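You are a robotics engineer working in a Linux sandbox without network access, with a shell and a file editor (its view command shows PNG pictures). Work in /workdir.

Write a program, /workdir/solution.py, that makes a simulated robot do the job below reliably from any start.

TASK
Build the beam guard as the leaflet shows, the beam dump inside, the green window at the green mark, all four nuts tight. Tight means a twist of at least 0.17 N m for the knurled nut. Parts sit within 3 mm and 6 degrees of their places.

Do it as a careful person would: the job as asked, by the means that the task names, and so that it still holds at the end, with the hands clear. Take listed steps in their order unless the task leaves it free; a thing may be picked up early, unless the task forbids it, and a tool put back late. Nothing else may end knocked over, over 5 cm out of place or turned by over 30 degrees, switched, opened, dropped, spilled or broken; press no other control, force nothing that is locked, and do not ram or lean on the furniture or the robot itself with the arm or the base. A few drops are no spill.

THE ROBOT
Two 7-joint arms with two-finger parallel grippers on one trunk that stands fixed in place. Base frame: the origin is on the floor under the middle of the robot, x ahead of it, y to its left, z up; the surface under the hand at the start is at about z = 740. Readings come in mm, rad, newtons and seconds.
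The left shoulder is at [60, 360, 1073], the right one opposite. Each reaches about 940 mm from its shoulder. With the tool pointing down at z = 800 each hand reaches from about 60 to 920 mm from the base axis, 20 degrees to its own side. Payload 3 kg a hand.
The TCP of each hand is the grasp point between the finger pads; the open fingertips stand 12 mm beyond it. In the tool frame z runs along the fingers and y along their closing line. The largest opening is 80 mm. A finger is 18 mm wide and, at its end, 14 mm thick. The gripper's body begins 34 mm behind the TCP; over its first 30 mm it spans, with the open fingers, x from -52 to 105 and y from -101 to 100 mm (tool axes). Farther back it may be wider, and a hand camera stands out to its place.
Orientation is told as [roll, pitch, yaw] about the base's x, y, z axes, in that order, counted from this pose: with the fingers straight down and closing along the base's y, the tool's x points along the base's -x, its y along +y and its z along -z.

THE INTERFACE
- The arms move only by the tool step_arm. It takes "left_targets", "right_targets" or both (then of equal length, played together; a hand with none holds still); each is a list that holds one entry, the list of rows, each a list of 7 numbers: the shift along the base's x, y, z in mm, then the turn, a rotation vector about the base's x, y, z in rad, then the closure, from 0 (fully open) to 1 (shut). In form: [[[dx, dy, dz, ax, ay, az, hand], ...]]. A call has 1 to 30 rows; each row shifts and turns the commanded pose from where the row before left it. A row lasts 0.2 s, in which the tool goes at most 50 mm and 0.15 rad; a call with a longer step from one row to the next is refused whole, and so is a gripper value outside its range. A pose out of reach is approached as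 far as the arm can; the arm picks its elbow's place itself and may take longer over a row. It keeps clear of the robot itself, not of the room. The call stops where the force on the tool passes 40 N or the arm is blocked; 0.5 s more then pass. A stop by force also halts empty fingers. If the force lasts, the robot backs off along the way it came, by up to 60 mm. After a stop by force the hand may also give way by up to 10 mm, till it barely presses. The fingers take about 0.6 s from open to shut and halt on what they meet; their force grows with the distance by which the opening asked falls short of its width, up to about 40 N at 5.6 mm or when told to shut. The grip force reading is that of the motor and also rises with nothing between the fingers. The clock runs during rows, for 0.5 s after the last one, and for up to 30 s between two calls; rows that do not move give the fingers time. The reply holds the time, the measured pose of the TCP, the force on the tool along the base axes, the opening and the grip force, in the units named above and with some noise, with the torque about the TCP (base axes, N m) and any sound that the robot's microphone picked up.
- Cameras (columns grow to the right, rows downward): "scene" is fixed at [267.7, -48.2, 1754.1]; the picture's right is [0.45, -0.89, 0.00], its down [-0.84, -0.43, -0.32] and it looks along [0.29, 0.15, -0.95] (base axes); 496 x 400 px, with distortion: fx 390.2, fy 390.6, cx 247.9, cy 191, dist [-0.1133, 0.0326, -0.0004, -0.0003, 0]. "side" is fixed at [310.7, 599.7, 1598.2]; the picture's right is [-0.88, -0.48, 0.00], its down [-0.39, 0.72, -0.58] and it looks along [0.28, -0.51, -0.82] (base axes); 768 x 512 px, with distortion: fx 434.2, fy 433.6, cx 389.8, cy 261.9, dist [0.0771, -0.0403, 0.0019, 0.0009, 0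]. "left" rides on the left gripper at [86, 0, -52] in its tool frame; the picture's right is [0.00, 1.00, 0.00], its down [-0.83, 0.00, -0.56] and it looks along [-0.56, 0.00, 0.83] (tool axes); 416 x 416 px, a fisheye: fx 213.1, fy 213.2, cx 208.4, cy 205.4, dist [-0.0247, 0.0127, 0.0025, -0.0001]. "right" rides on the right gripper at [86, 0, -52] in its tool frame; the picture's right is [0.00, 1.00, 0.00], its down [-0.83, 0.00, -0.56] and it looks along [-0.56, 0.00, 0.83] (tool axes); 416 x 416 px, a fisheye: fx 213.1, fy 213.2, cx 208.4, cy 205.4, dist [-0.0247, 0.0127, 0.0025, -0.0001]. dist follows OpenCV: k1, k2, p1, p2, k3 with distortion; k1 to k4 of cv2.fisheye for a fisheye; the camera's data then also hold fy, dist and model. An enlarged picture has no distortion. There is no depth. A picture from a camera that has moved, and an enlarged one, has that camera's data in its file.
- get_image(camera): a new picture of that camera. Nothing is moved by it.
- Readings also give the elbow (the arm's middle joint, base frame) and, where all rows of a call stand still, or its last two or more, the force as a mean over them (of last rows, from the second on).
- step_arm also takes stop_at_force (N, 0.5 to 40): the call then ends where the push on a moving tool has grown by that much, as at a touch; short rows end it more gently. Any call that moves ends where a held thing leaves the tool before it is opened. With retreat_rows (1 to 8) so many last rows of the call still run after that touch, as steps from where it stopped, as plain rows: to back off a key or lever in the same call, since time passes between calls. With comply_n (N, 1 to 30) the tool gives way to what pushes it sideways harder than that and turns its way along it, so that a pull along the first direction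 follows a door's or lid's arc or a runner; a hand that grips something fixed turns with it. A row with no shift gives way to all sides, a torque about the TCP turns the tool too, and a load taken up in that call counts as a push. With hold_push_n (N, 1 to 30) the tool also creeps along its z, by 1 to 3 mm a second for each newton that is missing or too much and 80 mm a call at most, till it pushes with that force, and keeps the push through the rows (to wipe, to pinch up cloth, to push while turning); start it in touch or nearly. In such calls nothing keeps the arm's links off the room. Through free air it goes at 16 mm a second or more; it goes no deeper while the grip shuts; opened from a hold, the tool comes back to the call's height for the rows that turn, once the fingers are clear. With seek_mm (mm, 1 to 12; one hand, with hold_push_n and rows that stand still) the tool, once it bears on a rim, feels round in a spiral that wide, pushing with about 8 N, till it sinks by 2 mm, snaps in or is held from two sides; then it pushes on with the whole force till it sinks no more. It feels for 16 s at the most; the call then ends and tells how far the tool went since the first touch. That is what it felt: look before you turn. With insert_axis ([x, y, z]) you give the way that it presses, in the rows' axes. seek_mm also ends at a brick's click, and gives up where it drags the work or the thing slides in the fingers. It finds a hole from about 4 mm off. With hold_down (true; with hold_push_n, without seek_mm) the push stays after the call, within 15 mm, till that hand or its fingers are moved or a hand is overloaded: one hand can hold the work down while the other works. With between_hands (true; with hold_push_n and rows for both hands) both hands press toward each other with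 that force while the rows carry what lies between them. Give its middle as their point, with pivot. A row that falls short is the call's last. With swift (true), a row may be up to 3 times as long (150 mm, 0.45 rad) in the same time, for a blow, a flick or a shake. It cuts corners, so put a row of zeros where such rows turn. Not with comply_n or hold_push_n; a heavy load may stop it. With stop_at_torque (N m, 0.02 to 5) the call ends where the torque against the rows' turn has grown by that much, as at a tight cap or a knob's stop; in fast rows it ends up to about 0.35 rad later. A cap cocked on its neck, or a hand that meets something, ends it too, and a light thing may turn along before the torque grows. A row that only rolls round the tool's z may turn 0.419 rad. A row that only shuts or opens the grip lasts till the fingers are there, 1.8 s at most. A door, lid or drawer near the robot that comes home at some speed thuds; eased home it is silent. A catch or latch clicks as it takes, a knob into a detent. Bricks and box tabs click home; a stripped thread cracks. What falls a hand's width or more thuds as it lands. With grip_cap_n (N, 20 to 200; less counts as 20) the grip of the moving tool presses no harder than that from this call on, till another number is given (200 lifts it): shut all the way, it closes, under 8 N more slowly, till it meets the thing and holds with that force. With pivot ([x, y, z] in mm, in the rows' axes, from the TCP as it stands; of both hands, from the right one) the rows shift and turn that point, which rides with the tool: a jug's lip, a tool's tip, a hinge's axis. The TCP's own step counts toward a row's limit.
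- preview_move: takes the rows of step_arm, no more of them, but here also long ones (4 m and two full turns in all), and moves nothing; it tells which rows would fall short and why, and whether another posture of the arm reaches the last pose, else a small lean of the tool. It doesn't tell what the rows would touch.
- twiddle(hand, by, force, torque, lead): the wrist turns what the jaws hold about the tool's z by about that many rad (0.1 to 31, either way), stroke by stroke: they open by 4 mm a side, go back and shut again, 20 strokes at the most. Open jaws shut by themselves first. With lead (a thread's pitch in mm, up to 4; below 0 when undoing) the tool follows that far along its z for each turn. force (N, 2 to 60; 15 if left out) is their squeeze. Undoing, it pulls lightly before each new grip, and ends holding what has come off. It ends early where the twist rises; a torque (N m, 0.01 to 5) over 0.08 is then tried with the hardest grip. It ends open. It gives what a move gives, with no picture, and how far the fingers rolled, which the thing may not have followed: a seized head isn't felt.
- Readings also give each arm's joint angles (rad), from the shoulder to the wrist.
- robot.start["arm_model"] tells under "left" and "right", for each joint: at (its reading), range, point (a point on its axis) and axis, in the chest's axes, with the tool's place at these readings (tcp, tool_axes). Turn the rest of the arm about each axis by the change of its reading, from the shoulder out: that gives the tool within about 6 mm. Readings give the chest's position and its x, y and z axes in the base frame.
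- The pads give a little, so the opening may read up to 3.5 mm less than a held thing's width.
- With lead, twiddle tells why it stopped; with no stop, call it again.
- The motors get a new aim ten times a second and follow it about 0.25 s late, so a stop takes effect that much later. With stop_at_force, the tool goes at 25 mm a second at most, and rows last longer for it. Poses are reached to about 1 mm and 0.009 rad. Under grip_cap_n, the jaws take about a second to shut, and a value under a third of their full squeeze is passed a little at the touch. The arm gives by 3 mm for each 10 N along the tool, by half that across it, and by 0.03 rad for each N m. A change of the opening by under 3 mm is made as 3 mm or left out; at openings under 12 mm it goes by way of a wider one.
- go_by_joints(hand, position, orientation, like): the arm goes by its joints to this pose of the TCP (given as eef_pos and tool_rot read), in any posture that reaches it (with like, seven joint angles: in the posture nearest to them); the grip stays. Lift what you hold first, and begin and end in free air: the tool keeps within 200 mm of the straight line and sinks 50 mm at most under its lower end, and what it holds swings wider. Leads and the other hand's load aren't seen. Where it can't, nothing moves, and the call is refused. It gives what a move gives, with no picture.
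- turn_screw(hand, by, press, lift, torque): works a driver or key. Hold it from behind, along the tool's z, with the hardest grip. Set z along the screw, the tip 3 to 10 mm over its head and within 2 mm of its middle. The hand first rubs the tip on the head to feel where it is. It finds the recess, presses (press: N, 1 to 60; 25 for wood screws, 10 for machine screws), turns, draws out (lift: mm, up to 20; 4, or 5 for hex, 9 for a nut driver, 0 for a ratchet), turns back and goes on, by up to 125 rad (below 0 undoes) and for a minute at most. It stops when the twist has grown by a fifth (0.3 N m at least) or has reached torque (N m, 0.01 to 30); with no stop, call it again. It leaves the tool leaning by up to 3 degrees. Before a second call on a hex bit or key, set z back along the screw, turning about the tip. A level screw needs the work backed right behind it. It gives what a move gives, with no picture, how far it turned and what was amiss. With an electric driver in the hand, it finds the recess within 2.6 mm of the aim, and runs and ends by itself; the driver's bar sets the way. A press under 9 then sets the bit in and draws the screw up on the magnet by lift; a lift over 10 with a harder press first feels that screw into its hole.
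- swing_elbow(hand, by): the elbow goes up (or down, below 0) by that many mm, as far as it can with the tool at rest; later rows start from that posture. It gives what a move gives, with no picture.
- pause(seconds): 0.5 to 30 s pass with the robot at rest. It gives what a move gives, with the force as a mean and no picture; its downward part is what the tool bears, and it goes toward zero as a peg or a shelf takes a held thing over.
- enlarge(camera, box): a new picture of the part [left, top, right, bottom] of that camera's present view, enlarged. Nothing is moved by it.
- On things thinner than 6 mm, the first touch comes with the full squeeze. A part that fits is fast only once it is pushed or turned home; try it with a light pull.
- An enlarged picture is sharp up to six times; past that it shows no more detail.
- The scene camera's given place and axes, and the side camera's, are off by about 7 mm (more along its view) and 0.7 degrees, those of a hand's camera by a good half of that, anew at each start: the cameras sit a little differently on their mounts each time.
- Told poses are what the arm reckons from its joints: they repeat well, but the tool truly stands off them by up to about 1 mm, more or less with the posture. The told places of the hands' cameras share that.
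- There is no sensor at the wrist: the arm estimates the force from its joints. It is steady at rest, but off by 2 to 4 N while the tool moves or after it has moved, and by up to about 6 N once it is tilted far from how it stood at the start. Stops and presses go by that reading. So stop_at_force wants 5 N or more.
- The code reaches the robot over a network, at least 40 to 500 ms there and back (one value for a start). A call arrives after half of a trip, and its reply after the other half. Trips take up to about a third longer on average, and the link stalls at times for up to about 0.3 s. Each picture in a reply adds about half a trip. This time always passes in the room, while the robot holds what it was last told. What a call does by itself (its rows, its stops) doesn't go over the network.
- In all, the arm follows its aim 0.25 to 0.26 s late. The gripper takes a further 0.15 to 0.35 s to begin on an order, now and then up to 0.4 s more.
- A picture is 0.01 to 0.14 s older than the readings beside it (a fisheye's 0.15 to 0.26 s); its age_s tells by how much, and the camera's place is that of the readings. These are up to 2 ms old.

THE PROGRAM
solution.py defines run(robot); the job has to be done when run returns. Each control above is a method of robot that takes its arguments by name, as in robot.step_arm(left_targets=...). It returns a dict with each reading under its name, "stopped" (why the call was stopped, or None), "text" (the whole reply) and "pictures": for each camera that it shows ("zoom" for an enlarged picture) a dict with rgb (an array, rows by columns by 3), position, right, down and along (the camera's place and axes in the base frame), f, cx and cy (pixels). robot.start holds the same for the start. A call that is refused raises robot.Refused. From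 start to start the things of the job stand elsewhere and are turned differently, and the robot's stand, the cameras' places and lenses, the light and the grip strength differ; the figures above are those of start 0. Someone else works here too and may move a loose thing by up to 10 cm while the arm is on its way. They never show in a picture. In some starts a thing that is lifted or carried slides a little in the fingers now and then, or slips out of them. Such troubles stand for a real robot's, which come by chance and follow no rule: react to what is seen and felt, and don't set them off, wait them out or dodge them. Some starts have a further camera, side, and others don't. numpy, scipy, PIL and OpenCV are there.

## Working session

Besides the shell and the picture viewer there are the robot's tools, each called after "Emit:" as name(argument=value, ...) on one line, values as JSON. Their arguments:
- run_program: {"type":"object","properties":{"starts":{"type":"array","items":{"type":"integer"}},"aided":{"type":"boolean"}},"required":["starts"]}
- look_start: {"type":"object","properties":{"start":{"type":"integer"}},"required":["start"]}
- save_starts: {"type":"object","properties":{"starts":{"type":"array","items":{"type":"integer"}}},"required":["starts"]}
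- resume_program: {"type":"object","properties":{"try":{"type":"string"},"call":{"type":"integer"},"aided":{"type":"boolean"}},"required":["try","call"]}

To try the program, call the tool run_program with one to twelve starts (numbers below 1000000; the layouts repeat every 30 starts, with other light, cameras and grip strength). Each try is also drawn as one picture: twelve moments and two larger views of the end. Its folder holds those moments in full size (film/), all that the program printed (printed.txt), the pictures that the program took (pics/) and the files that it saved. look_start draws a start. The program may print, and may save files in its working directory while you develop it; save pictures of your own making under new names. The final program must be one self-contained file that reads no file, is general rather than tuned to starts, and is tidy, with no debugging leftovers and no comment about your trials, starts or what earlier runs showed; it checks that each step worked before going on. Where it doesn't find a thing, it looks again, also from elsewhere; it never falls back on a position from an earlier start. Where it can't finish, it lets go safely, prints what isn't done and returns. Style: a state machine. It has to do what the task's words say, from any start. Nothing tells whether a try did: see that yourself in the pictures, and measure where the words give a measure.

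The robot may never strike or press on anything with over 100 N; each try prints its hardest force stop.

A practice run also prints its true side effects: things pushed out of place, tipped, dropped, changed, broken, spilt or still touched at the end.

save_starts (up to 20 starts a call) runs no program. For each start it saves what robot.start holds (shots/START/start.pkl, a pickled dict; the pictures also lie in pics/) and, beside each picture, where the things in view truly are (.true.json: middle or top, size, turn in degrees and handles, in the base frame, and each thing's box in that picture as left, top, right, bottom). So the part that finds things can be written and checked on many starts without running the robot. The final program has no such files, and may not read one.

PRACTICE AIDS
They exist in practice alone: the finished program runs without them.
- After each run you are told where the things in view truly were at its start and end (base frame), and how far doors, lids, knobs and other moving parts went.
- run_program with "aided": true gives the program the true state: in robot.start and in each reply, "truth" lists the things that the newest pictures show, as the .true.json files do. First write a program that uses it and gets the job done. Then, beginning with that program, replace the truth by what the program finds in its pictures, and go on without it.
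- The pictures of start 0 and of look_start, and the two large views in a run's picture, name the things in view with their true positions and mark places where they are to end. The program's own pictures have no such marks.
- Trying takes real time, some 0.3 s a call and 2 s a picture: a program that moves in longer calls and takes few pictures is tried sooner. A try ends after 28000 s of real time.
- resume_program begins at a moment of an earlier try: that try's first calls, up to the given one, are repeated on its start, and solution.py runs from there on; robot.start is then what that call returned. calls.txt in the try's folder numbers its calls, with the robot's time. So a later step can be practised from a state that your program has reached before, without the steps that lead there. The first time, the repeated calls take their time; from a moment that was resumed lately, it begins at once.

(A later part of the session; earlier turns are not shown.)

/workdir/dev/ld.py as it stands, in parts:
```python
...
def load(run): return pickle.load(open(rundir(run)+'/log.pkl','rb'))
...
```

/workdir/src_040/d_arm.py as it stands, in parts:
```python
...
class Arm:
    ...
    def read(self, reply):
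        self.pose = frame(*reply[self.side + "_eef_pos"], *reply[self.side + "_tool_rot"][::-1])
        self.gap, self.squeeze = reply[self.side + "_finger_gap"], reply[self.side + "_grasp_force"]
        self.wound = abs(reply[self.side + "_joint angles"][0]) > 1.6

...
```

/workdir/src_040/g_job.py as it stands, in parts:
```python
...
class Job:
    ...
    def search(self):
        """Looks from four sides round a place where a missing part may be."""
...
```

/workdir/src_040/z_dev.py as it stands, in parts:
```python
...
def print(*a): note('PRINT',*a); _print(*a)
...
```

```bash
cd /workdir/dev; cat > t70.py <<'E'
import glob,re,os,numpy as np,collections
tot=[]
for f in sorted(glob.glob('/workdir/runs/02[0-9]*/notes.txt')+glob.glob('/workdir/runs/0[34][90]*/notes.txt')):
    run=f.split('/')[-2]
    if 'tight.' not in open(f).read(): continue
    import pickle
    N=collections.defaultdict(list); cur=None; inT=False
    lines=open(f).read().split('\n')
    if sum('== TIGHTEN' in l for l in lines)<8: continue
    L=pickle.load(open(f.replace('notes.txt','log.pkl'),'rb'))
    for l in lines:
        if '==' in l: inT='TIGHTEN' in l; cur=None
        m=re.search(r'seat +nut \S+ \[(.*?)\]',l)
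        if m and inT and cur is None: v=list(map(float,m.group(1).split())); cur=(v[0]>0,v[1]>0); N[cur].append([])
        m=re.search(r'^(\d+) \d+ +stroke (\w+)',l)
        if m and cur:
            n=int(m.group(1)); i=n-1
            while 'stop_at_torque' not in L[i][2]: i-=1
            s='left' if 'left_targets' in L[i][2] else 'right'
            g=abs(L[i][3][s+'_joint angles'][6]-L[i-1][3][s+'_joint angles'][6])
            N[cur][-1].append((m.group(2)[0],round(g,2)))
    for k,R in N.items():
        t=sum(g for r in R for a,g in r); tot.append(t)
        if t<38.5 or t>43: print(run,round(t,1),' | '.join(' '.join(f'{g}{"*" if a=="T" else ""}' for a,g in r) for r in R))
print(len(tot),np.percentile(tot,[0,1,5,25,50,75,95,100]).round(1))
E
timeout 570 python3 t70.py
```

```text
020_start33 36.4 4.27* 1.13 2.46* 1.11 4.64 4.63 4.62 0.66* 1.11 1.16* 1.11 4.6 4.6 0.26* 0.04* | 0.02*
020_start33 36.1 4.7 4.71 4.7 4.71 4.7 4.71 4.69 2.8* 0.32* | 0.04*
020_start33 35.2 4.61 4.61 4.41* 1.09 4.63 4.61 4.61 4.6 1.92* 0.04* | 0.06*
020_start33 36.4 4.62 0.5* 0.51* | 3.02* 1.11 4.62 3.94* 1.11 4.62 4.63 0.99* 1.1 4.63 0.58* 0.32* | 0.05*
020_start37 35.6 4.65 4.64 4.63 4.63 4.63 4.62 4.62 3.13* 0.02* | 0.04*
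020_start37 36.3 4.66 4.65 4.66 4.64 4.64 0.71* 1.1 4.64 4.64 1.94* 0.03* | 0.03*
020_start37 36.2 4.69 4.68 4.67 4.68 4.67 4.67 4.66 3.14* 0.25* | 0.11*
020_start41 36.8 4.75 4.75 0.84* 1.14 2.11* 1.13 4.03* 1.14 4.74 2.31* 1.13 4.73 2.55* 0.83* | 0.59*
020_start41 36.7 4.56* 1.13 4.7 4.69 4.69 4.68 4.69 4.7 2.64* 0.14* | 0.05*
020_start41 35.5 4.62 4.61 4.62 4.61 4.61 4.61 4.61 1.06* 1.09 1.0* 0.04* | 0.03*
020_start41 35.4 4.63 4.63 2.31* 1.1 2.06* 1.1 1.32* 1.1 4.62 4.23* 1.11 4.63 2.47* 0.03* | 0.06*
020_start42 35.6 4.65 4.66 4.65 4.66 4.66 4.65 4.64 2.52* 0.09* | 0.38*
020_start42 35.4 4.61 4.62 4.6 4.61 4.61 4.61 4.61 3.04* 0.02* | 0.02*
020_start42 35.6 4.67 4.65 4.67 4.67 4.68 4.67 4.68 2.75* 0.01* | 0.11*
020_start42 36.5 4.75 4.74 4.75 4.73 4.74 4.74 4.74 3.24* 0.06* | 0.01*
020_start45 36.1 4.66 4.65 4.64 4.67 4.64 4.65 4.65 3.37* 0.03* | 0.1*
020_start45 36.5 4.66 0.9* 1.12 4.67 4.68* 0.08* | 4.66 4.67 0.1* 1.1 0.85* 1.11 4.66 3.22* 0.02* | 0.02*
020_start45 35.4 4.6 4.59 4.6 4.61 4.6 4.61 4.61 2.98* 0.18* | 0.02*
020_start45 34.8 4.61 0.79* 1.1 4.6 4.62 4.62 4.62 4.6 4.62 0.61* 0.02* | 0.02*
020_start47 38.2 4.85 4.85 4.85 3.61* 1.14 3.71* 1.13 1.0* 0.2* | 4.82 4.82 3.08* 0.13* | 0.03*
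020_start47 35.9 4.61 4.61 4.61 4.61 3.46* 0.21* | 4.61 4.61 4.39* 0.06* | 0.11*
020_start47 35.4 4.61 4.61 4.61 4.61 4.6 4.6 2.43* 1.1 3.87* 0.15* | 0.22*
020_start47 37.0 4.71 4.72 4.72 4.73 4.71 4.71 4.71 3.68* 0.11* | 0.25*
020_start48 36.0 4.69 4.67 4.69 4.69 4.69 4.69 4.68 2.55* 0.36* | 0.29*
020_start48 36.2 4.61 4.62 4.61 0.93* 1.1 4.61 1.95* 0.73* | 2.52* 0.31* | 4.61 4.6 0.25* 0.25* | 0.5*
020_start48 35.5 4.61 4.62 4.63 0.83* 1.11 4.63 4.61 4.62 1.69* 1.11 2.41* 0.44* | 0.18*
020_start48 36.6 4.68 4.69 4.7 4.68 4.68 4.67 4.67 3.82* 0.04* | 0.02*
020_start50 37.3 4.75 4.75 4.74 4.73 4.72 4.72 4.71 3.91* 0.01* | 0.24*
020_start50 36.3 4.7 4.69 4.7 4.69 4.69* 1.11 4.7 4.69 2.31* 0.02* | 0.01*
020_start50 35.6 4.62 4.61 4.61 4.6 4.61 4.6 4.6 3.25* 0.05* | 0.02*
020_start50 35.7 4.61 0.39* 1.1 4.62 4.62 4.61 4.61 4.61 4.62 1.58* 0.16* | 0.19*
020_start51 36.8 4.66 4.67 4.66 4.67 4.64 4.67 4.67 3.7* 0.27* | 0.16*
020_start51 35.9 4.62 4.62 4.61 4.6 4.6 4.62 4.6 3.22* 0.07* | 0.38*
020_start51 37.6 4.81 4.78 4.8 4.78 4.78 4.78 4.76 3.61* 0.12* | 0.43*
020_start51 35.7 4.62 4.63 4.61 4.61 4.61 4.61 4.6* 1.09 1.83* 0.27* | 0.26*
020_start53 36.1 0.98* 0.05* | 4.65 4.64 4.64 1.51* 1.1 4.63 4.63 4.64 4.14* 0.02* | 0.49*
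020_start53 37.0 4.81 4.79 4.8 4.8 4.78 4.79 4.8 3.33* 0.01* | 0.1*
020_start53 35.2 4.61 4.62 4.6 4.6 4.61 4.6 4.58 2.92* 0.05* | 0.04*
020_start53 37.3 4.64 4.64 4.63 1.32* 1.1 4.63 4.62 4.62 4.64 2.15* 0.15* | 0.13*
020_start54 36.0 4.62 4.42* 1.08 4.61 4.6 2.4* 1.09 4.61 4.59 2.57* 0.6* | 0.76*
020_start54 37.0 4.75 2.84* 1.04* | 4.75 4.76 0.79* 1.11 4.75 4.75 2.77* 0.25* | 1.17 2.88* 0.36*
020_start54 35.2 1.96* 1.1 4.6 4.6 4.6 1.4* 1.1 4.61 1.31* 1.08 4.61 3.83* 0.25* | 0.12*
020_start54 37.5 1.63* 0.34* | 4.81 4.81 0.35* 0.25* | 4.82 4.81 4.81 4.81 4.81 0.73* 0.45* | 0.06*
020_start56 36.5 4.67 4.65 4.66 4.68 4.65 1.82* 1.13 4.65 4.66 0.9* 0.0* | 0.01*
020_start56 38.0 4.88 4.86 4.87 4.85 4.86 4.85 4.85 3.81* 0.11* | 0.07*
020_start56 35.6 4.62 4.6 4.61 4.61 4.6 4.61 4.61 3.03* 0.3* | 0.02*
020_start56 36.0 4.62 4.63 4.64 4.63 4.62 4.63 4.62 3.47* 0.09* | 0.07*
021_start60 35.8 4.7 4.67 4.68 4.67 4.67 4.66 4.67 3.04* 0.03* | 0.01*
021_start60 35.1 4.58 4.57 4.58 4.58 4.57 4.58 4.57 2.93* 0.09* | 0.02*
021_start60 36.0 4.66 4.67 4.67 4.68 4.67 4.68 4.68 1.08* 1.1 0.9* 0.22* | 0.04*
021_start60 35.6 0.93* 1.1 4.62 4.62 4.62 4.6 4.62 4.63 4.61 1.12* 0.13* | 0.05*
021_start61 35.8 4.66 4.66 4.64 4.65 0.79* 1.07 4.63 4.64 4.62 1.3* 0.05* | 0.11*
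021_start61 36.4 4.77 4.77 4.76 4.75 4.74 4.75 4.74 3.03* 0.03* | 0.09*
021_start61 35.5 4.63 4.62 4.62 4.62 4.61 4.62 4.6 3.15* 0.04* | 0.02*
021_start61 35.5 4.6 4.61 4.6 2.24* 1.09 4.61 4.6 4.61 1.69* 1.1 1.79* 0.0* | 0.01*
021_start62 36.9 4.72 3.44* 0.77* | 4.79 4.78 4.78 4.78 4.78 3.84* 0.04* | 0.19*
021_start62 36.5 4.76 4.76 4.75 4.75 4.74 4.73 4.73 3.27* 0.02* | 0.01*
021_start62 35.8 4.68 1.89* 1.09 4.67 4.67 4.66 4.68 4.66 4.67* 0.04* | 0.1*
021_start62 36.4 4.65 4.64 4.64 4.64 4.64 4.65 4.64 3.8* 0.03* | 0.03*
021_start64 35.8 4.61 4.62 4.61 4.61 4.61 4.61 4.61 3.38* 0.06* | 0.06*
021_start64 35.5 4.6 4.63 4.62 4.61 4.61 4.59 4.61 3.12* 0.04* | 0.02*
021_start64 36.5 4.67 4.66 4.68 4.67 4.68 4.67 4.68 3.76* 0.02* | 0.05*
021_start64 36.5 4.73 4.71 4.73 4.73 4.72 4.72 4.72 3.28* 0.09* | 0.1*
021_start65 35.7 4.65 4.64 4.66 4.64 4.63 4.65 4.63 3.08* 0.02* | 0.11*
021_start65 36.9 4.77 4.76 4.77 4.77 4.75 4.75 4.74 3.5* 0.03* | 0.01*
021_start65 35.5 4.62 4.61 4.62 4.61 4.61 4.61 4.61 3.06* 0.02* | 0.08*
021_start65 35.8 4.66 4.64 4.66 4.66 4.66 4.66 4.66 3.2* 0.01* | 0.02*
021_start66 35.5 4.65 4.65 4.65 4.64 4.64 4.62 4.62 0.79* 1.1 0.87* 0.19* | 0.1*
021_start66 36.9 4.8 4.79 4.8 4.78 4.77 4.77 4.78 3.3* 0.01* | 0.07*
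021_start66 35.6 4.63 4.62 4.62 4.62 4.62 0.23* 0.23* | 4.62 4.61 2.74* 0.09* | 0.02*
021_start66 35.6 4.65 4.65 4.64 4.65 4.65 4.65 4.64 2.9* 0.15* | 0.04*
021_start68 35.6 4.64 4.65 4.66 4.66 4.65 4.64 4.63 2.93* 0.11* | 0.08*
021_start68 35.5 4.65 4.64 4.65 4.63 4.62 4.64 4.64 2.82* 0.06* | 0.16*
021_start68 35.5 4.61 4.61 4.6 4.61 4.61 4.61 4.61 2.94* 0.14* | 0.17*
021_start68 35.9 4.67 4.66 3.25* 1.12 4.66 4.66 4.67 4.67 3.43* 0.05* | 0.03*
021_start69 36.3 4.75 4.74 4.74 4.74 4.72 4.72 4.73 3.13* 0.03* | 0.02*
021_start69 36.2 4.73 4.73 4.71 4.72 4.72 0.52* 1.12 4.71 4.71 1.5* 0.02* | 0.01*
021_start69 36.5 4.66 4.66 4.64 4.65 4.64 4.63 4.63 3.82* 0.01* | 0.13*
021_start69 35.5 4.63 4.62 4.61 4.6 4.62 4.62 4.6 3.05* 0.12* | 0.02*
021_start70 35.9 4.63 4.64 4.63 4.63 4.63 4.65 4.63 3.41* 0.03* | 0.03*
021_start70 35.6 4.62 4.62 4.61 4.61 4.61 4.6 4.61 3.16* 0.03* | 0.18*
021_start70 35.6 4.63 4.64 4.64 4.65 4.64 4.63 4.64 2.76* 0.04* | 0.3*
021_start70 35.4 4.65 4.65 4.65 0.77* 1.12 4.63 4.64 4.63 4.64 0.95* 0.01* | 0.02*
021_start73 33.6 4.63 4.64 4.64 4.64 4.63 4.64 2.56* 1.08 0.97* 0.56* | 0.62*
021_start73 36.1 4.67 4.68 4.67 4.69 4.68 0.44* 1.06 4.68 4.69 1.58* 0.28* | 0.02*
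021_start73 36.0 4.68 4.67 1.09* 1.13 4.66 4.67 2.36* 1.1 4.67 4.65 2.26* 0.01* | 0.01*
021_start73 35.6 4.62 4.63 4.63 4.62 4.62 4.63 4.62 3.18* 0.02* | 0.02*
021_start74 36.0 4.62 4.62 4.62 4.63 4.62 4.63 4.63 3.25* 0.02* | 0.08* | 0.07* 0.18* | 0.08*
021_start74 37.2 4.7 1.67* 1.13 4.71 4.68 4.71 4.7 4.69 4.7 1.23* 0.01* | 0.24*
021_start74 35.5 4.61 4.62 4.63 4.62 4.61 4.61 2.71* 0.07* | 1.1 3.92* 0.02*
021_start74 35.4 4.65 4.67 4.66 4.65 4.65 4.65 4.66 2.81* 0.01* | 0.0*
022_start67 35.8 4.6 4.6 4.61 4.61 0.43* 1.1 4.61 4.61 4.61 1.95* 0.04* | 0.06*
022_start67 37.8 4.91 4.91 4.89 4.89 4.9 4.88 4.88 3.22* 0.19* | 0.13*
022_start67 36.4 4.66 1.38* 1.1 4.66 4.66 4.65 4.64 4.63 4.64 0.76* 0.53* | 0.05*
022_start67 37.2 4.62 4.63 4.63 3.46* 1.1 4.62 4.61 4.61 4.61 0.09* 0.11* | 0.12*
022_start71 36.5 4.79 4.77 4.77 4.78 4.77 4.77 4.75 2.73* 0.25* | 0.12*
022_start71 37.7 4.75 4.74 1.69* 1.15 4.73 4.74 4.73 4.74 4.74 0.82* 0.79* | 0.04*
022_start71 36.6 4.69 4.66 4.66 4.66 4.66 4.65 4.66 3.55* 0.19* | 0.17*
022_start71 35.7 4.63 4.63 4.63 4.63 4.63 4.62 4.62 3.26* 0.01* | 0.01*
022_start76 35.4 4.63 4.63 0.95* 0.27* | 4.63 4.62 4.62 4.13* 0.18* | 1.12 4.8 0.75* 0.03*
022_start76 35.8 1.58* 1.09 4.65 4.64 4.63 0.84* 0.64* | 4.63 4.65 4.64 3.21* 0.09* | 0.46*
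022_start76 35.4 4.65 4.65 4.64 2.74* 1.1 4.64 4.64 4.65 0.39* 0.14* | 1.1 1.98* 0.04*
022_start76 37.1 4.77 4.75 4.75 4.74 4.74 4.73 4.73* 1.1 2.76* 0.02* | 0.02*
022_start77 37.7 4.87 4.84 4.85 4.84 4.84 4.83 4.84 3.65* 0.11* | 0.01*
022_start77 35.5 2.25* 1.11 4.62 4.62 4.63 4.61 1.11* 1.11 4.62 4.63 2.1* 0.03* | 0.04*
022_start77 35.6 4.62 4.62 4.61 4.61 4.62 4.62 4.6 3.19* 0.01* | 0.13*
022_start77 36.4 4.75 4.73 4.74 4.74 4.74 4.74 4.73 3.2* 0.04* | 0.03*
022_start79 36.8 4.7 4.7 4.69 4.7 1.15* 1.12 4.69 4.68 4.67 1.56* 0.03* | 0.11*
022_start79 35.5 4.61 4.62 4.6 4.62 4.63 4.62 4.61 3.0* 0.09* | 0.06*
022_start79 35.4 4.63 4.64 4.63 4.63 4.63 4.61 4.63 2.97* 0.01* | 0.02*
022_start79 35.0 4.61 4.61 4.6 4.6 4.61 4.62 4.6 2.74* 0.01* | 0.01*
022_start82 36.3 4.73 4.73 4.73 4.72 2.57* 1.11 4.72 4.68* 0.29* | 1.15 2.54* 0.37*
022_start82 37.2 1.05* 0.05* | 4.81 4.8 4.83 1.22* 1.12 4.81 1.21* 0.38* | 4.81 4.83 3.13* 0.11* | 0.08*
022_start82 35.9 4.68 4.68 4.68 4.69 4.68 4.67 4.69 3.04* 0.02* | 0.09*
022_start82 35.5 4.64 4.64 4.64 4.63 1.28* 1.12 4.62 0.59* 0.38* | 4.62 4.28* 0.04* | 0.02*
022_start87 37.1 4.64 4.64 4.63 4.64 4.64 4.63* 1.1 4.63 3.51* 0.04* | 0.04*
022_start87 36.6 4.79 4.8 4.79 4.78 4.78 4.79 4.78 2.95* 0.02* | 0.08*
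022_start87 35.5 4.62 4.63 0.47* 0.91* | 4.61 4.62 4.62 4.62 4.61 1.58* 0.14* | 0.11*
022_start87 35.7 4.63 4.63 4.64 4.64 4.63 4.65 4.64 2.73* 0.48* | 0.02*
022_start88 37.4 4.78 4.77 4.78 4.76 4.75 4.74 4.75 3.46* 0.1* | 0.53*
022_start88 35.4 4.62 4.62* 1.08 4.62 4.62 4.62 4.44* 1.09 4.62 0.86* 0.07* | 0.17*
022_start88 35.5 4.63 0.48* 1.1 4.62 4.62 4.63 4.62 4.63 2.22* 1.1 2.61* 0.13* | 0.06*
022_start88 35.4 4.61 4.62 4.61 4.62 4.61 4.6 4.11* 1.11 2.49* 0.04* | 0.02*
022_start89 35.8 4.63 4.62 4.64 4.62 4.62 4.63 4.62 2.05* 0.93* | 0.42*
022_start89 37.9 4.87 4.83 4.84 4.84 4.84 4.82 4.82 4.02* 0.01* | 0.02*
022_start89 35.7 4.62 4.62 4.62 4.61 4.6 4.6 0.26* 1.08 4.6 1.59* 0.09* | 0.44*
022_start92 37.6 4.7 4.69 4.68 3.59* 1.12 2.71* 0.06* | 4.67 4.67 4.67 0.28* 0.36* | 1.1 0.22* 0.11*
022_start92 37.0 4.75 4.76 0.87* 0.14* | 4.75 4.75 4.74 4.75 4.73 2.67* 0.05* | 0.07*
022_start92 38.3 4.98 2.1* 0.32* | 4.96 4.96 4.96 4.95 4.95 4.96 0.79* 0.3* | 0.08*
022_start92 37.4 4.59 4.61 4.61 4.62 4.61 4.6 4.6 3.42* 1.1 0.27* 0.17* | 0.19*
025_start101 35.9 4.65 4.64 4.64 4.64 4.64 4.64 4.63 3.13* 0.06* 0.06* | 0.18* 0.04*
025_start101 36.9 3.26* 1.15 4.82 0.73* 1.15 0.83* 1.15 4.82 4.79 0.31* 1.15 4.81 4.79 2.82* 0.06* 0.08* | 0.1* 0.06*
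025_start101 35.6 4.63 4.62 4.62 4.62 4.61 4.62 4.62 3.18* 0.03* 0.07* | 0.01* 0.01*
025_start101 35.6 4.63 4.63 4.63 4.63 4.62 4.63 4.63 2.93* 0.03* 0.1* | 0.07* 0.08*
025_start105 37.6 4.68 4.69 4.66 4.67 4.68 4.67 4.66 3.64* 0.86* 0.03* 0.28* | 0.07* 0.06*
025_start105 38.1 4.67 4.65 4.64 4.66 4.64 4.65 4.63 3.83* 0.13* 0.15* | 1.11 0.11* 0.26*
025_start105 36.2 4.61 4.62 4.61 4.61 4.6 3.42* 1.12 4.61 3.19* 0.31* 0.09* | 0.09* 0.36*
025_start105 38.3 4.61 4.61 4.62 4.61* 1.09 4.61 4.6 4.61 4.6 0.14* 0.06* | 0.06* 0.05*
025_start108 36.6 4.67 4.67 4.67 4.67 4.67 4.68 4.67 3.47* 0.15* 0.14* | 0.08* 0.05*
025_start108 36.4 4.61 4.61 4.61 4.61 4.6 4.61 4.61 3.35* 0.12* 0.37* | 0.11* 0.23*
025_start108 36.2 4.64 4.64 4.64 4.63 4.64 4.65 4.64 3.11* 0.22* 0.22* | 0.02* 0.13*
025_start108 37.8 4.75* 1.09* 0.27* 0.86* 1.14 4.75 4.74 4.74 4.75 4.73 4.73 0.66* 0.13* 0.17* | 0.12* 0.19*
025_start110 35.2 4.67 4.67 3.79* 1.13 4.67 4.67 4.67 4.66 1.9* 0.06* 0.06* | 0.12* 0.16*
025_start110 35.3 4.66 4.66 4.66 4.65 4.65 4.65 4.65 2.37* 0.12* 0.06* | 0.17* 0.02*
025_start110 31.4 4.62 1.25* 1.11 4.61 4.62 4.61 1.66* 0.78* 1.09 4.61 1.04* 0.28* 0.83* 0.02* 0.15* | 0.03* 0.07*
025_start110 31.4 4.62 4.61 4.61 4.61 4.61 4.61 3.67* 0.0* 0.01* | 0.01* 0.01*
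025_start114 37.5 4.61 4.61 4.6 4.59 4.61 4.62 4.61 4.59 0.06* 0.03* | 0.3* 0.25*
025_start114 35.7 4.56 4.57 4.58 4.57 4.58 4.58 4.57 3.15* 0.08* 0.17* | 0.17* 0.16*
025_start114 36.0 4.6 4.62 4.6 4.6 4.59 4.59 4.6 2.98* 0.25* 0.21* | 0.2* 0.18*
025_start114 37.6 4.79 4.79 4.8 4.78 4.79 4.79 4.77 3.27* 0.2* 0.2* | 0.21* 0.18*
025_start116 36.5 4.74 4.73 4.74 4.74 4.73 4.72 4.74 2.8* 0.01* 0.02* | 0.51* 0.01* 0.04*
025_start116 36.3 4.63 1.27* 1.11 4.62 4.62 4.62 4.62 4.63 4.63 0.93* 0.45* 0.03* | 0.03* 0.08*
025_start116 35.9 4.64 4.64 4.65 4.64 4.63 4.63 4.64 3.35* 0.01* 0.02* | 0.0* 0.02*
025_start119 36.5 4.66 4.66 4.66 4.66 4.66 4.65 4.65 3.11* 0.05* 0.22* | 0.23* 0.25*
025_start119 35.8 4.55 4.54 4.56 4.55 4.56 4.57 4.55 3.19* 0.15* 0.18* | 0.18* 0.21*
025_start119 37.6 4.61 4.61 4.61 4.61 4.62 4.62 4.62 3.6* 0.32* 0.01* | 0.39* 0.97* 0.0* 0.03*
025_start119 36.5 4.64 4.66 4.66 4.65 1.01* 1.1 4.64 4.65 4.65 1.18* 0.17* 0.18* | 0.13* 0.2*
025_start75 35.8 4.63 4.64 4.63 4.62 4.63 4.63 4.62* 1.1 1.98* 0.15* 0.1* | 0.06* 0.04*
025_start75 36.8 4.74 4.74 4.73 4.72 4.72 4.72 4.72 3.15* 0.03* 0.06* | 0.24* 0.19*
025_start75 36.0 4.63 4.62 4.61 4.61 4.62 2.43* 1.1 4.6 4.41* 0.08* 0.11* | 0.09* 0.12*
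025_start75 37.0 4.6 4.61* 1.09 4.61 4.59 4.59 4.61 4.6 2.83* 0.17* 0.15* | 0.27* 0.27*
025_start85 36.2 4.65 4.65 4.65 4.64 4.64 4.65 4.64 3.46* 0.1* 0.06* | 0.05* 0.02*
025_start85 36.2 4.65 4.64 4.64 4.63 4.63 4.63 4.64 3.04* 0.1* 0.06* | 0.28* 0.28*
025_start85 36.1 4.61 4.6 4.61 4.62 4.61 4.61 4.6 3.46* 0.08* 0.11* | 0.1* 0.11*
025_start93 36.3 4.64 4.64 4.64 4.63 4.62 4.64 1.29* 1.1 4.63 0.59* 0.12* 0.56* 0.04* 0.05* | 0.05* 0.05*
025_start93 36.6 4.72 4.72 4.73 4.72 4.72 4.72 0.84* 1.12 4.71 1.43* 0.03* 0.02* | 0.06* 0.1*
025_start93 35.6 4.64 4.63 4.64 4.63 4.62 4.63 4.62 2.52* 0.52* 0.01* 0.01* | 0.02* 0.09*
025_start93 35.6 4.63 4.62 4.61 4.6 0.78* 0.34* 1.09 4.6 4.61 4.61 0.76* 0.21* 0.01* | 0.11* 0.04*
025_start94 36.1 4.62 4.62 4.61 4.62 1.16* 1.1 4.61 4.52* 1.09 4.59* 0.12* 0.14* | 0.19* 0.11*
025_start94 36.1 4.61 4.61 2.74* 0.99* 0.25* 1.1 4.61 1.16* 1.09 4.6 4.61 4.41* 0.15* 0.09* | 0.13* 0.62* 0.16* 0.14*
025_start94 36.2 4.64 3.75* 1.12 4.64 4.64 4.65 4.64 4.65 2.82* 0.22* 0.17* | 0.16* 0.11*
025_start94 36.8 1.25* 0.9* 1.13 4.72 4.71 3.19* 0.23* 0.65* 1.13 0.54* 1.13 4.72 4.71 4.71 1.13* 1.13 0.6* 0.08* 0.07* | 0.05* 0.04*
025_start97 37.0 4.64 4.65 4.63 4.63 4.62 4.64 4.62 3.94* 0.01* 0.05* | 0.27* 0.29*
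025_start97 36.7 4.66 4.66 4.67 4.67 4.66 4.66 1.77* 0.61* 0.46* 1.13 0.43* 1.13 1.19* 1.05* 0.19* 0.04* | 0.33* 0.41*
025_start97 37.5 4.65 4.62 0.98* 1.11 4.64 4.64 4.63 4.63 4.62 1.69* 0.16* 0.16* | 0.7* 0.2* 0.08*
026_start120 35.8 4.59 4.59 4.59 4.59 4.59 4.59 4.59 3.5* 0.03* 0.07* | 0.05* 0.02*
026_start120 35.6 4.62 4.61 4.62 4.62 4.61 4.6 4.6 2.95* 0.12* 0.23* | 0.01* 0.04*
026_start120 35.8 4.61 4.63 4.61 4.62 4.6 4.61 4.61 1.8* 0.25* 1.05* 0.09* 0.03* | 0.11* 0.14*
026_start120 36.2 4.63 4.62 4.62 4.63 4.63 4.62 4.62 3.76* 0.04* 0.01* | 0.01* 0.01*
026_start122 36.8 4.63 4.62 4.61 4.63 4.62 4.63 4.6 3.86* 0.04* 0.03* | 0.26* 0.25*
026_start122 36.2 4.7 4.69 4.68 4.67 4.69 4.69 4.68 2.92* 0.21* 0.02* | 0.24* 0.04*
026_start122 36.7 4.76 4.74 4.76 2.95* 1.14 4.75 3.01* 1.13 4.74 4.34* 0.24* 0.02* | 0.04* 0.07*
026_start122 35.4 4.62 4.62 0.62* 1.1 4.62 4.61 4.62 4.59 4.61 1.36* 0.01* 0.02* | 0.01* 0.01*
< truncated lines 184-262 >
...6 3.29* 0.02* 0.02* | 0.01* 0.01*
028_start163 36.0 4.69 4.7 4.67 4.66 1.64* 1.1 4.66 4.65 4.65 0.35* 0.12* | 0.09* 0.06*
028_start163 36.7 4.67 4.67 4.67 4.68 4.67 4.67 4.66 3.19* 0.03* 0.36* | 0.41* 0.05*
028_start164 36.0 4.63 4.65 4.62 4.62 4.64 4.62 4.63 3.38* 0.04* 0.08* | 0.02* 0.04*
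028_start164 36.6 4.69 2.7* 1.12 4.68 4.67 4.68 4.67 4.67 4.65* 0.02* 0.02* | 0.03* 0.03*
028_start164 36.9 4.62 4.62 4.62 4.62 4.61 4.61 4.61 4.06* 0.27* 0.04* | 0.18* 0.02*
028_start164 35.8 4.65 4.65 4.65 4.63 4.64 4.63 4.63 3.13* 0.01* 0.02* | 0.16* 0.04*
028_start165 37.8 4.79 4.77 4.77 4.76 4.76 4.77 4.75 4.2* 0.06* 0.14* | 0.01* 0.02*
028_start165 36.4 4.67 4.67 4.69 4.68 4.66 4.66 4.66* 0.82* 1.1 1.37* 0.01* 0.0* | 0.28* 0.15*
028_start165 36.4 4.62 4.62 4.61 4.62 4.61 4.6 4.62 3.11* 0.1* 0.23* | 0.29* 0.32*
028_start165 36.4 4.62 4.62 4.62 4.61 4.61 4.61 4.62 3.36* 0.2* 0.2* | 0.27* 0.02*
028_start167 37.1 3.55* 1.09 0.36* 0.66* 1.1 1.28* 0.24* 0.14* | 1.55* 1.1 4.62 4.61 4.38* 0.55* 1.1 4.6 0.99* 1.1 3.22* 0.31* 0.37* | 0.06* 0.13*
028_start167 36.2 4.6 0.7* 1.1 4.6 4.61 4.6 4.62 4.59 4.6 0.94* 0.58* 0.16* 0.15* | 0.15* 0.18*
028_start168 35.6 4.61 4.61 4.6 4.61 4.61 4.6 4.6 3.36* 0.0* 0.01* | 0.01* 0.01*
028_start168 35.8 4.67 4.65 4.64 4.64 4.66 4.64 4.64 3.14* 0.1* 0.02* | 0.01* 0.01*
028_start168 36.0 4.63 4.63 4.64 4.65 1.0* 1.12 4.64 4.65 0.74* 1.13 4.02* 0.03* 0.11* | 0.03* 0.02*
028_start168 37.0 4.73 4.74 4.71 4.71 4.72 4.72 4.71 3.72* 0.08* 0.05* | 0.05* 0.02*
028_start169 35.7 4.64* 1.1 4.64 4.64 1.16* 1.11 4.65 4.63 4.63 1.29* 1.1 1.78* 0.11* 0.21* | 0.01* 0.04*
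028_start169 36.5 4.73 4.73 4.72 4.74 4.72 4.73 4.72 3.19* 0.05* 0.07* | 0.1* 0.03*
028_start169 37.0 4.61 4.62 4.61 4.61 4.6 4.62 2.54* 0.97* 0.57* 1.08 3.53* 0.22* 0.23* | 0.19* 0.04*
028_start170 35.6 4.6 4.61 4.61 4.61 4.61 4.62 4.61 3.08* 0.04* 0.11* | 0.06* 0.07*
028_start170 36.4 4.7 4.62* 1.13 4.69 4.69 4.7 4.69 1.7* 1.12 4.0* 0.16* 0.14* | 0.01* 0.01*
028_start170 37.3 4.62 4.62 4.62 4.62 4.6 4.62 4.62 2.81* 0.18* 0.08* | 0.43* 1.09 0.25* 0.16*
028_start170 36.0 4.64 4.64 4.64 4.64 4.63 4.64 4.64 3.34* 0.07* 0.05* | 0.05* 0.04*
028_start171 38.3 4.97 4.97 4.98 4.96 4.96 4.96 4.96 3.46* 0.04* 0.01* | 0.01* 0.02*
028_start171 36.6 4.68 4.67 4.68 4.67 4.68 4.68 4.67 3.77* 0.01* 0.03* | 0.02* 0.03*
028_start171 36.5 4.65 4.65 4.65 4.64 4.65 4.63 4.62 3.47* 0.07* 0.11* | 0.2* 0.17*
028_start172 35.6 4.59 4.59 4.59 4.62 4.61 4.61 4.6 3.33* 0.02* 0.02* | 0.02* 0.02*
028_start172 37.0 4.7 4.68 4.68 4.68 4.68 4.67 4.67 1.02* 1.1 1.12* 0.21* 0.25* | 0.49* 0.03* 0.02*
028_start172 36.5 4.75 4.73 4.74 2.88* 1.11 4.71 4.72 4.71 3.77* 0.18* 0.05* | 0.08* 0.11*
028_start173 35.9 4.62 4.62 4.59 4.6 4.59 4.6 4.6 2.79* 0.04* 0.16* | 0.31* 0.39*
028_start173 38.4 4.85 4.86 4.85 4.85 4.86 4.85 1.9* 1.14 4.84 1.2* 0.02* 0.03* | 0.13* 0.02*
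029_start162 36.0 4.65 4.64 4.64 4.64 4.65 2.0* 1.11 4.64 4.59* 0.02* 0.21* | 0.11* 0.14*
029_start162 35.5 4.62 1.41* 1.1 4.6 4.62 1.75* 1.11 4.61 1.33* 1.1 4.6 4.38* 0.06* 0.04* | 0.05* 0.07*
029_start162 35.7 4.67 4.68 4.67 4.68 4.67 4.67 4.67 2.92* 0.01* 0.02* | 0.02* 0.02*
029_start162 37.1 4.74 4.75 4.74 4.75 4.75 4.74 3.59* 1.14 3.9* 0.01* 0.01* | 0.02* 0.01*
029_start166 36.3 4.67 4.66 1.79* 1.1 4.67 4.66 4.66 4.66 4.66 0.19* 0.08* | 0.24* 0.29*
029_start166 36.0 4.6 4.59 4.61 3.75* 1.08 3.19* 0.22* 0.61* 1.09 0.42* 0.29* | 1.12 4.61 4.6 0.65* 0.15* 0.37*
029_start166 36.0 2.46* 1.1 4.57 4.56 0.94* 1.1 4.57 2.48* 0.31* 1.1 4.57 4.56 2.4* 1.1 0.05* 0.03* | 0.03* 0.02*
029_start174 35.4 4.62 4.61 4.61 4.6 4.61 4.61 4.62 2.92* 0.01* 0.03* | 0.08* 0.07*
029_start174 37.3 4.76 4.76 4.73 4.76 4.75 4.75 4.75 3.51* 0.35* 0.11* | 0.05* 0.03*
029_start174 35.8 4.61 4.61 4.61 4.61 4.61 4.6 4.6 3.13* 0.01* 0.01* | 0.35* 0.03*
029_start174 37.3 4.82 4.81 4.8 4.82 2.09* 0.24* 1.16 4.82 4.8 4.74* 0.01* 0.04* | 0.02* 0.1*
029_start175 36.2 4.66 4.67 4.65 4.67 4.65 4.64 4.64 3.17* 0.04* 0.05* | 0.2* 0.17*
029_start175 36.8 4.61 4.6 4.61 4.61 4.6 4.59 4.6 3.97* 0.14* 0.13* | 0.14* 0.16*
029_start176 36.7 4.66 4.65 4.64 4.63 4.64 4.64 4.63 2.76* 0.71* 0.17* 0.16* | 0.19* 0.19*
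029_start176 38.5 4.92 4.91 4.9 4.9 4.91 4.89 4.89 3.73* 0.18* 0.22* | 0.01* 0.02*
029_start176 36.0 4.65 4.65 4.67 4.65 4.65 4.64 4.64 3.25* 0.11* 0.01* | 0.02* 0.01*
029_start176 35.4 4.61 4.62 4.61 4.61 4.6 4.61 4.61 2.93* 0.04* 0.04* | 0.04* 0.03*
029_start177 37.9 4.63 4.65 4.63 4.64 4.63 4.63 4.62 0.58* 1.1 1.6* 0.71* 0.2* 0.23* | 0.02* 0.96* 0.01* 0.01*
029_start177 35.5 0.89* 1.09 4.63 4.63 4.63 1.26* 1.1 0.39* 1.1 2.24* 1.09 0.71* 1.09 4.62 0.77* 0.17* 1.1 3.65* 0.1* 0.07* | 0.17* 0.03*
029_start177 36.8 4.62 4.62 4.61 4.62 4.61 4.62 4.61 3.31* 0.07* 0.07* | 0.99* 0.01* 0.01*
029_start178 35.8 4.62 4.63 4.63 4.62 4.62 4.61 4.62 3.29* 0.03* 0.02* | 0.04* 0.03*
029_start178 35.5 4.66 4.65 4.65 4.64 4.64 4.64 4.64 2.85* 0.03* 0.04* | 0.01* 0.01*
029_start178 37.5 4.77 4.78 4.76 4.78 4.77 4.76 4.75 3.16* 0.21* 0.21* | 0.26* 0.25*
029_start178 36.2 4.62 4.62 4.62 4.62 4.6 4.62 4.61 3.8* 0.03* 0.02* | 0.02* 0.02*
029_start192 35.7 4.65 4.64 4.65 1.18* 1.1 4.64 3.38* 1.1 2.79* 1.09 3.9* 0.71* 1.1 0.76* 0.01* 0.01* | 0.01* 0.01*
029_start192 35.7 2.01* 1.11 4.62 4.62 4.63 4.62 4.61 4.61 4.61 0.03* 0.04* | 0.15* 0.01*
029_start192 35.9 3.07* 1.11 4.68 4.66 4.67 4.68 4.68 4.67 3.52* 0.09* 0.02* | 0.02* 0.04*
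029_start192 36.5 4.74 4.72 4.73 4.74 4.72 4.74 4.73 3.33* 0.06* 0.01* | 0.01* 0.01*
029_start196 36.1 4.64 4.65 4.63 4.63 4.64 4.64 4.64 3.17* 0.3* 0.01* | 0.09* 0.08*
029_start196 36.2 4.63 4.63 4.64 4.63 4.64 4.61 4.62 3.39* 0.01* 0.03* | 0.4* 0.01*
029_start196 35.4 4.65 4.63 4.63 4.64 4.63 4.62 4.63 2.8* 0.01* 0.01* | 0.03* 0.07*
029_start196 36.2 4.72 4.72 4.72 4.73 4.72 3.81* 1.12 4.72 2.89* 0.01* 0.01* | 0.02* 0.02*
029_start222 35.8 4.66 4.65 4.63 4.63 4.64 4.64 4.63 3.31* 0.01* 0.01* | 0.01* 0.01*
029_start222 35.6 4.61 0.75* 1.1 4.62 4.62 1.47* 1.1 4.61 4.6 4.61 0.21* 1.1 2.17* 0.01* 0.02* | 0.03* 0.01*
029_start222 36.5 4.67 4.68 4.67 4.68 4.67 4.67 4.67 3.43* 0.14* 0.11* | 0.03* 0.12*
029_start222 36.7 4.74 4.73 2.05* 1.14 4.74 4.74 4.73 0.95* 1.13 4.73 1.35* 1.12 0.27* 0.18* | 0.04* 0.09*
029_start226 35.5 4.6 4.59 4.6 4.59 4.61 4.59 4.59 3.25* 0.03* 0.01* | 0.02* 0.02*
029_start226 36.5 4.66 4.65 4.64 4.65 4.65 4.64 4.65 3.83* 0.02* 0.01* | 0.04* 0.02*
029_start226 35.7 4.65 4.64 4.64 4.64 4.66 4.64 4.64 3.0* 0.12* 0.04* | 0.04* 0.02*
029_start226 35.9 4.72 4.72 4.71 4.72 4.71 4.71 4.71 2.89* 0.02* 0.01* | 0.02* 0.01*
039_start300 36.7 4.76 4.75 4.73 4.75 4.76 4.75 4.75 3.4* 0.01* 0.01* | 0.0* 0.0*
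039_start300 36.3 4.71 4.71 3.17* 1.12 4.7 4.69 4.7 4.71 3.74* 0.02* 0.01* | 0.04* 0.02*
039_start300 35.5 4.61 4.61 4.61 4.6 4.62 4.61 4.6 3.25* 0.0* 0.01* | 0.01* 0.01*
039_start300 35.7 4.62 4.61 4.62 4.61 4.62 4.62 4.6 3.28* 0.05* 0.02* | 0.02* 0.02*
039_start301 36.6 4.73 4.71 4.72 4.71 4.72 4.7 4.7 3.12* 0.15* 0.06* | 0.14* 0.11*
039_start301 36.1 4.64 4.64 4.63 4.62 4.64 4.62 4.63 3.12* 0.18* 0.25* | 0.1* 0.03*
039_start301 36.1 4.62 4.61 4.61 4.6 4.6 4.59 4.59 3.47* 0.1* 0.1* | 0.1* 0.11*
039_start301 35.1 4.62 4.62 4.59 4.61 4.6 4.61 4.61 2.77* 0.06* 0.03* | 0.01* 0.02*
039_start303 36.2 4.64 4.62 4.62 4.62 4.62 4.62 4.6 3.58* 0.05* 0.13* | 0.07* 0.01*
039_start303 35.9 4.69 4.69 4.69 1.42* 1.14 4.69 4.68 4.67 4.69 0.32* 0.07* | 0.1* 0.02*
039_start303 35.5 4.61 4.62 4.6 4.63 4.62 4.59 4.62 2.66* 0.27* 0.03* | 0.06* 0.16*
039_start303 35.5 4.64 4.63 4.62 4.62 4.63 4.63 4.63 2.82* 0.12* 0.05* | 0.03* 0.05*
039_start304 36.2 4.61 4.62 4.62 4.62 4.61 4.61 4.59 3.37* 0.06* 0.19* | 0.17* 0.14*
039_start304 35.5 4.61 4.62 4.61 4.62 4.61 4.62 4.6 3.01* 0.04* 0.05* | 0.04* 0.04*
039_start304 36.9 4.66 4.66 4.67 4.65 4.67 4.66 4.66 2.66* 0.36* 0.38* | 0.47* 0.41*
039_start304 37.3 4.72 4.73 4.73 4.73 4.73 4.72 3.49* 1.11 3.6* 0.15* 0.23* | 0.17* 0.17*
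039_start305 37.6 4.77 4.76 4.76 4.76 4.77 4.75 4.76 0.92* 0.22* 1.15 1.19* 0.2* 0.2* | 0.18* 0.19*
039_start305 35.7 4.62 4.61 4.62 2.34* 1.09 4.62 4.61 4.61 4.35* 0.11* 0.05* | 0.05* 0.06*
039_start305 36.0 4.62 4.64 4.63 4.64 4.64 4.64 0.63* 1.11 4.64 1.07* 0.11* 0.1* | 0.29* 0.25*
039_start306 35.7 4.63 0.68* 1.1 2.79* 1.1 4.64 1.73* 0.19* 1.09 4.64 4.63 4.63 0.57* 0.52* 0.94* 1.09 0.44* 0.04* | 0.26* 0.02*
039_start306 37.2 4.79 0.48* 1.08* 1.13 3.55* 1.14 4.79 4.79 4.76 4.77 3.89* 1.13 0.8* 0.01* 0.01* | 0.03* 0.06*
039_start306 36.1 4.63 0.67* 1.09 4.63 4.62 3.94* 0.45* 0.77* 1.1 4.62 2.19* 1.1 0.67* 1.09 4.41* 0.08* 0.02* | 0.04* 0.03*
039_start306 36.0 4.67 4.67 4.68 4.67 4.67 4.67 4.67 2.65* 0.04* 0.05* | 0.27* 0.25*
039_start307 35.7 4.63 4.63 4.62 4.63 4.64 4.64 4.63 2.81* 0.1* 0.09* | 0.3* 0.02*
039_start307 37.9 4.93 4.92 4.91 4.92 4.89 4.91 4.91 3.05* 0.06* 0.11* | 0.14* 0.11*
039_start307 36.1 4.67 4.66 4.65 4.65 4.64 4.66 4.64 3.18* 0.3* 0.01* | 0.02* 0.02*
039_start307 36.4 4.65 4.64 4.64 4.63 4.63 4.63 4.62 3.68* 0.03* 0.18* | 0.02* 0.02*
039_start308 37.3 4.67 4.64 4.66 4.65 4.65 4.64 4.63 4.27* 0.02* 0.38* | 0.02* 0.03*
039_start308 37.0 4.64 0.36* 1.1 4.63 1.29* 0.65* 0.4* 1.1 4.64 4.62 4.64 4.63 2.95* 1.09 0.08* 0.08* | 0.06* 0.06*
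039_start308 35.9 4.62 4.13* 1.1 4.61 4.61 4.61 4.6 4.61 2.13* 0.29* 0.3* | 0.04* 0.27*
039_start308 37.1 0.51* 1.13 4.69 4.68 4.68 0.84* 1.13 3.77* 1.13 4.68 4.69 1.13* 0.42* 1.12 1.81* 0.25* 0.05* | 0.27* 0.14*
039_start309 37.6 4.87 4.88* 1.15 4.86 4.85 4.85 4.84 4.85 2.36* 0.03* 0.02* | 0.02* 0.03*
039_start309 36.1 4.63 4.61 4.61 4.61 4.61 4.61 4.61 3.08* 0.09* 0.08* | 0.51* 0.04* 0.05*
039_start309 36.0 4.61 4.61 4.61 2.39* 1.1 4.61 4.6 4.61 2.2* 1.1 1.0* 0.03* 0.06* | 0.42* 0.01*
039_start309 36.8 4.71 4.7 4.72 4.7 4.7 4.7 4.72 3.76* 0.03* 0.02* | 0.03* 0.02*
039_start310 36.1 4.67 4.66 4.66 4.65 4.65 4.66 4.65 2.72* 0.2* 0.09* | 0.34* 0.12*
039_start310 36.2 0.74* 1.1 4.66 4.66 1.58* 1.1 4.65 4.66 4.66 4.64 0.89* 1.1 1.07* 0.09* 0.19* | 0.07* 0.37*
039_start310 35.8 4.62 4.61 4.62 4.61 4.61 4.62 4.62 3.2* 0.1* 0.05* | 0.03* 0.12*
039_start310 36.2 4.65 4.65 4.65 4.65 4.66 4.66 4.66 2.91* 0.26* 0.02* | 0.23* 0.21*
039_start311 36.7 4.78 4.75 4.74 4.76 4.74 4.74 4.75 3.13* 0.04* 0.13* | 0.09* 0.03*
039_start311 36.3 4.69 4.7 4.71 4.68 4.67 4.68 4.67 3.09* 0.05* 0.05* | 0.15* 0.16*
039_start311 37.4 4.82 4.82 4.83 4.83 4.81 4.79 4.81 3.29* 0.01* 0.06* | 0.27* 0.07*
039_start311 36.7 4.61 4.62 4.62 4.61 4.61 4.61 4.59 4.32* 0.02* 0.02* | 0.04* 0.03*
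040_start302 37.1 4.75 4.74 4.75 4.73 4.73 4.74 4.72 3.43* 0.02* 0.02* | 0.21* 0.25*
040_start302 38.4 4.97 4.95 4.95 4.96 4.96 4.92 4.94 3.42* 0.02* 0.02* | 0.28* 0.02*
040_start302 36.9 4.66 4.66 4.66 4.66 4.66 4.65 4.65 3.11* 0.62* 0.1* 0.18* | 0.16* 0.14*
040_start302 35.6 4.61 4.61 4.61 4.62 4.6 4.61 4.61 3.27* 0.02* 0.01* | 0.02* 0.01*
040_start311 36.4 4.75 2.38* 1.12 4.75 4.75 4.43* 1.1 4.76 4.73 3.24* 0.01* 0.01* | 0.16* 0.22*
040_start311 36.8 4.77 4.77 4.77 4.75 4.76 4.75 4.75 3.29* 0.02* 0.05* | 0.04* 0.03*
040_start311 35.4 4.69 4.68 4.68 4.68 1.7* 1.09 4.69 4.67 2.83* 1.09 0.39* 0.08* | 0.11* 0.02*
040_start311 36.1 4.62 4.61 4.61 4.63 4.62 4.62 4.62 3.11* 0.23* 0.21* | 0.04* 0.22*
040_start312 35.8 4.63 4.64 4.65 4.63 4.63 4.64 4.63 2.93* 0.06* 0.1* | 0.2* 0.01*
040_start312 36.0 1.63* 1.12 4.61 4.62 4.61 4.61 4.61 4.6 4.61 0.63* 0.33* 0.03* | 0.01* 0.02*
040_start312 36.1 4.68 4.66 4.69 4.67 4.68 4.68 4.67 3.06* 0.04* 0.1* | 0.1* 0.1*
040_start312 36.6 4.76 4.75 4.76 4.75 4.75 4.74 4.75 3.31* 0.0* 0.0* | 0.0* 0.01*
040_start313 36.2 4.66 4.66 4.66 4.67 2.83* 0.73* 1.11 4.66 4.65 2.69* 0.09* 0.31* | 0.08* 0.38*
040_start313 37.8 4.89 4.89 4.87 4.89 1.23* 1.15 4.88 4.88 3.96* 0.79* 0.38* 0.51* 0.12* 0.14* | 0.16* 0.07*
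040_start313 35.5 4.6 4.59 4.6 4.61 4.61 4.6 4.6 3.22* 0.02* 0.01* | 0.01* 0.01*
040_start313 38.0 4.71 1.44* 0.73* 1.09* 1.15 4.69 3.66* 1.15 4.7 4.71 4.7 3.59* 0.33* 0.02* | 1.14 0.13* 0.06*
040_start314 37.6 4.62 4.61 4.6 3.58* 1.11 0.81* 1.11 4.61 4.62 4.61 1.33* 0.44* 1.1 0.07* 0.0* | 0.14* 0.29*
040_start314 36.9 3.14* 1.13 0.87* 0.19* 0.36* | 1.0* 1.11 4.7 4.7 4.69 0.2* 0.64* 1.13 4.69 4.69 2.94* 0.11* 0.39* | 0.02* 0.17*
040_start314 35.2 4.61 4.61 0.24* 0.11* | 4.61 3.97* 1.1 4.62 4.62 0.4* 0.44* | 0.23* 1.1 4.35* 0.07* 0.14*
040_start314 43.3 4.64 4.65 4.65 2.24* 1.1 4.63 4.62 4.64 4.37* 0.01* 0.0* | 0.02* 1.11 4.68 0.08* 0.55* 1.09 0.19* 0.05*
040_start315 35.8 4.64 4.67 4.65 4.66 4.66 4.67 4.67 2.98* 0.07* 0.06* | 0.03* 0.05*
040_start315 36.0 4.64 4.64 4.64 0.63* 1.1 4.65 4.63 1.5* 1.12 1.4* 1.11 4.63 1.24* 0.03* 0.01* | 0.01* 0.01*
040_start315 36.0 4.61 4.61 4.63 4.62 4.61 0.76* 0.53* 1.1 4.6 4.62 1.11* 0.02* 0.12* | 0.02* 0.07*
040_start315 35.6 4.62 4.62 4.62 4.62 4.62 4.61 4.62 3.21* 0.02* 0.01* | 0.02* 0.01*
040_start316 35.8 4.62 4.63 4.62 4.63 4.62 4.61 4.62 3.35* 0.05* 0.06* | 0.01* 0.01*
040_start316 36.1 4.65 4.64 4.64 4.64 4.65 4.64 4.65 3.17* 0.18* 0.19* | 0.0* 0.01*
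040_start316 36.2 4.65 4.66 4.64 4.65 4.64 4.65 4.64 3.0* 0.1* 0.09* | 0.51* 0.01* 0.01*
040_start316 36.4 4.72 4.72 2.03* 1.11 4.72 4.72 4.72 4.71 4.57* 0.08* 0.09* | 0.06* 0.17*
040_start317 36.1 4.68 4.68 4.68 4.67 4.67 4.66 4.65 3.1* 0.07* 0.14* | 0.05* 0.07*
040_start317 35.6 4.64 4.63 4.63 4.64 4.62 4.64 4.63 2.94* 0.01* 0.2* | 0.03* 0.03*
040_start317 35.6 4.63 0.68* 0.57* 1.1 4.62 4.62 4.61 4.62 4.61 4.62 0.89* 0.02* 0.01* | 0.02* 0.01*
040_start317 35.7 4.64 4.63 4.64 4.63 4.64 4.65 4.64 3.22* 0.01* 0.01* | 0.02* 0.01*
040_start318 36.0 4.66 4.67 4.65 4.66 4.67 4.66 4.67 3.29* 0.01* 0.01* | 0.01* 0.02*
040_start318 35.7 4.62 4.62 4.63 4.61 4.63 4.61 4.62 3.15* 0.01* 0.02* | 0.18* 0.04*
040_start318 35.7 4.66 4.65 4.65 4.64 4.67 4.65 4.64 2.69* 0.34* 0.04* | 0.04* 0.05*
040_start318 35.9 4.67 4.47* 1.12 1.16* 1.13 2.61* 1.13 4.67 4.67 4.67 4.67 0.57* 0.11* 0.09* | 0.11* 0.04*
040_start319 37.2 4.7 1.54* 0.34* 1.11 0.82* 1.14 2.96* 1.08* 1.12 1.0* 1.13 4.71 4.71 0.73* 1.12 4.7 3.87* 0.27* 0.15* | 0.0* 0.01*
040_start319 35.2 4.61 4.63 4.61 4.64 4.61 4.62 4.61 2.19* 0.26* 0.11* | 0.29* 0.05*
040_start319 37.8 4.64 4.64 4.64 4.64 4.62 1.22* 1.12 4.64 4.41* 0.26* 0.64* 1.11 0.25* 0.44* | 0.36* 0.18*
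040_start319 35.4 4.62 4.61 1.98* 0.13* 1.1 4.61 0.76* 1.1 4.6 3.02* 1.09 4.52* 1.08 1.92* 0.03* 0.09* | 0.07* 0.11*
040_start320 36.4 4.74 4.72 4.73 4.71 4.73 4.69 4.71 3.16* 0.05* 0.02* | 0.08* 0.02*
040_start320 35.8 4.7 4.7 4.68 4.7 4.68 4.67 4.67 2.83* 0.02* 0.03* | 0.1* 0.01*
040_start320 35.1 4.62 4.61 1.77* 1.1 4.62 4.61 4.6 4.6 4.28* 0.13* 0.04* | 0.08* 0.02*
040_start320 35.2 4.61 4.61 4.59 4.6 4.61 4.61 4.6 2.89* 0.02* 0.04* | 0.02* 0.03*
040_start321 37.0 4.8 4.79 4.79 4.79 4.79 4.78 4.78 3.15* 0.12* 0.18* | 0.02* 0.06*
040_start321 35.6 4.65 0.33* 1.1 4.64 4.65 4.64 4.63 4.63 4.62 1.44* 0.04* 0.02* | 0.07* 0.15*
040_start321 37.1 4.68 4.68 4.68 4.68 4.67 4.66 4.65 3.86* 0.19* 0.15* | 0.08* 0.09*
040_start321 36.6 4.65 4.64 4.65 4.64 4.63 4.63 4.62 3.52* 0.17* 0.32* | 0.09* 0.03*
448 [31.4 35.  35.4 35.7 36.2 36.9 38.7 48.9]
```

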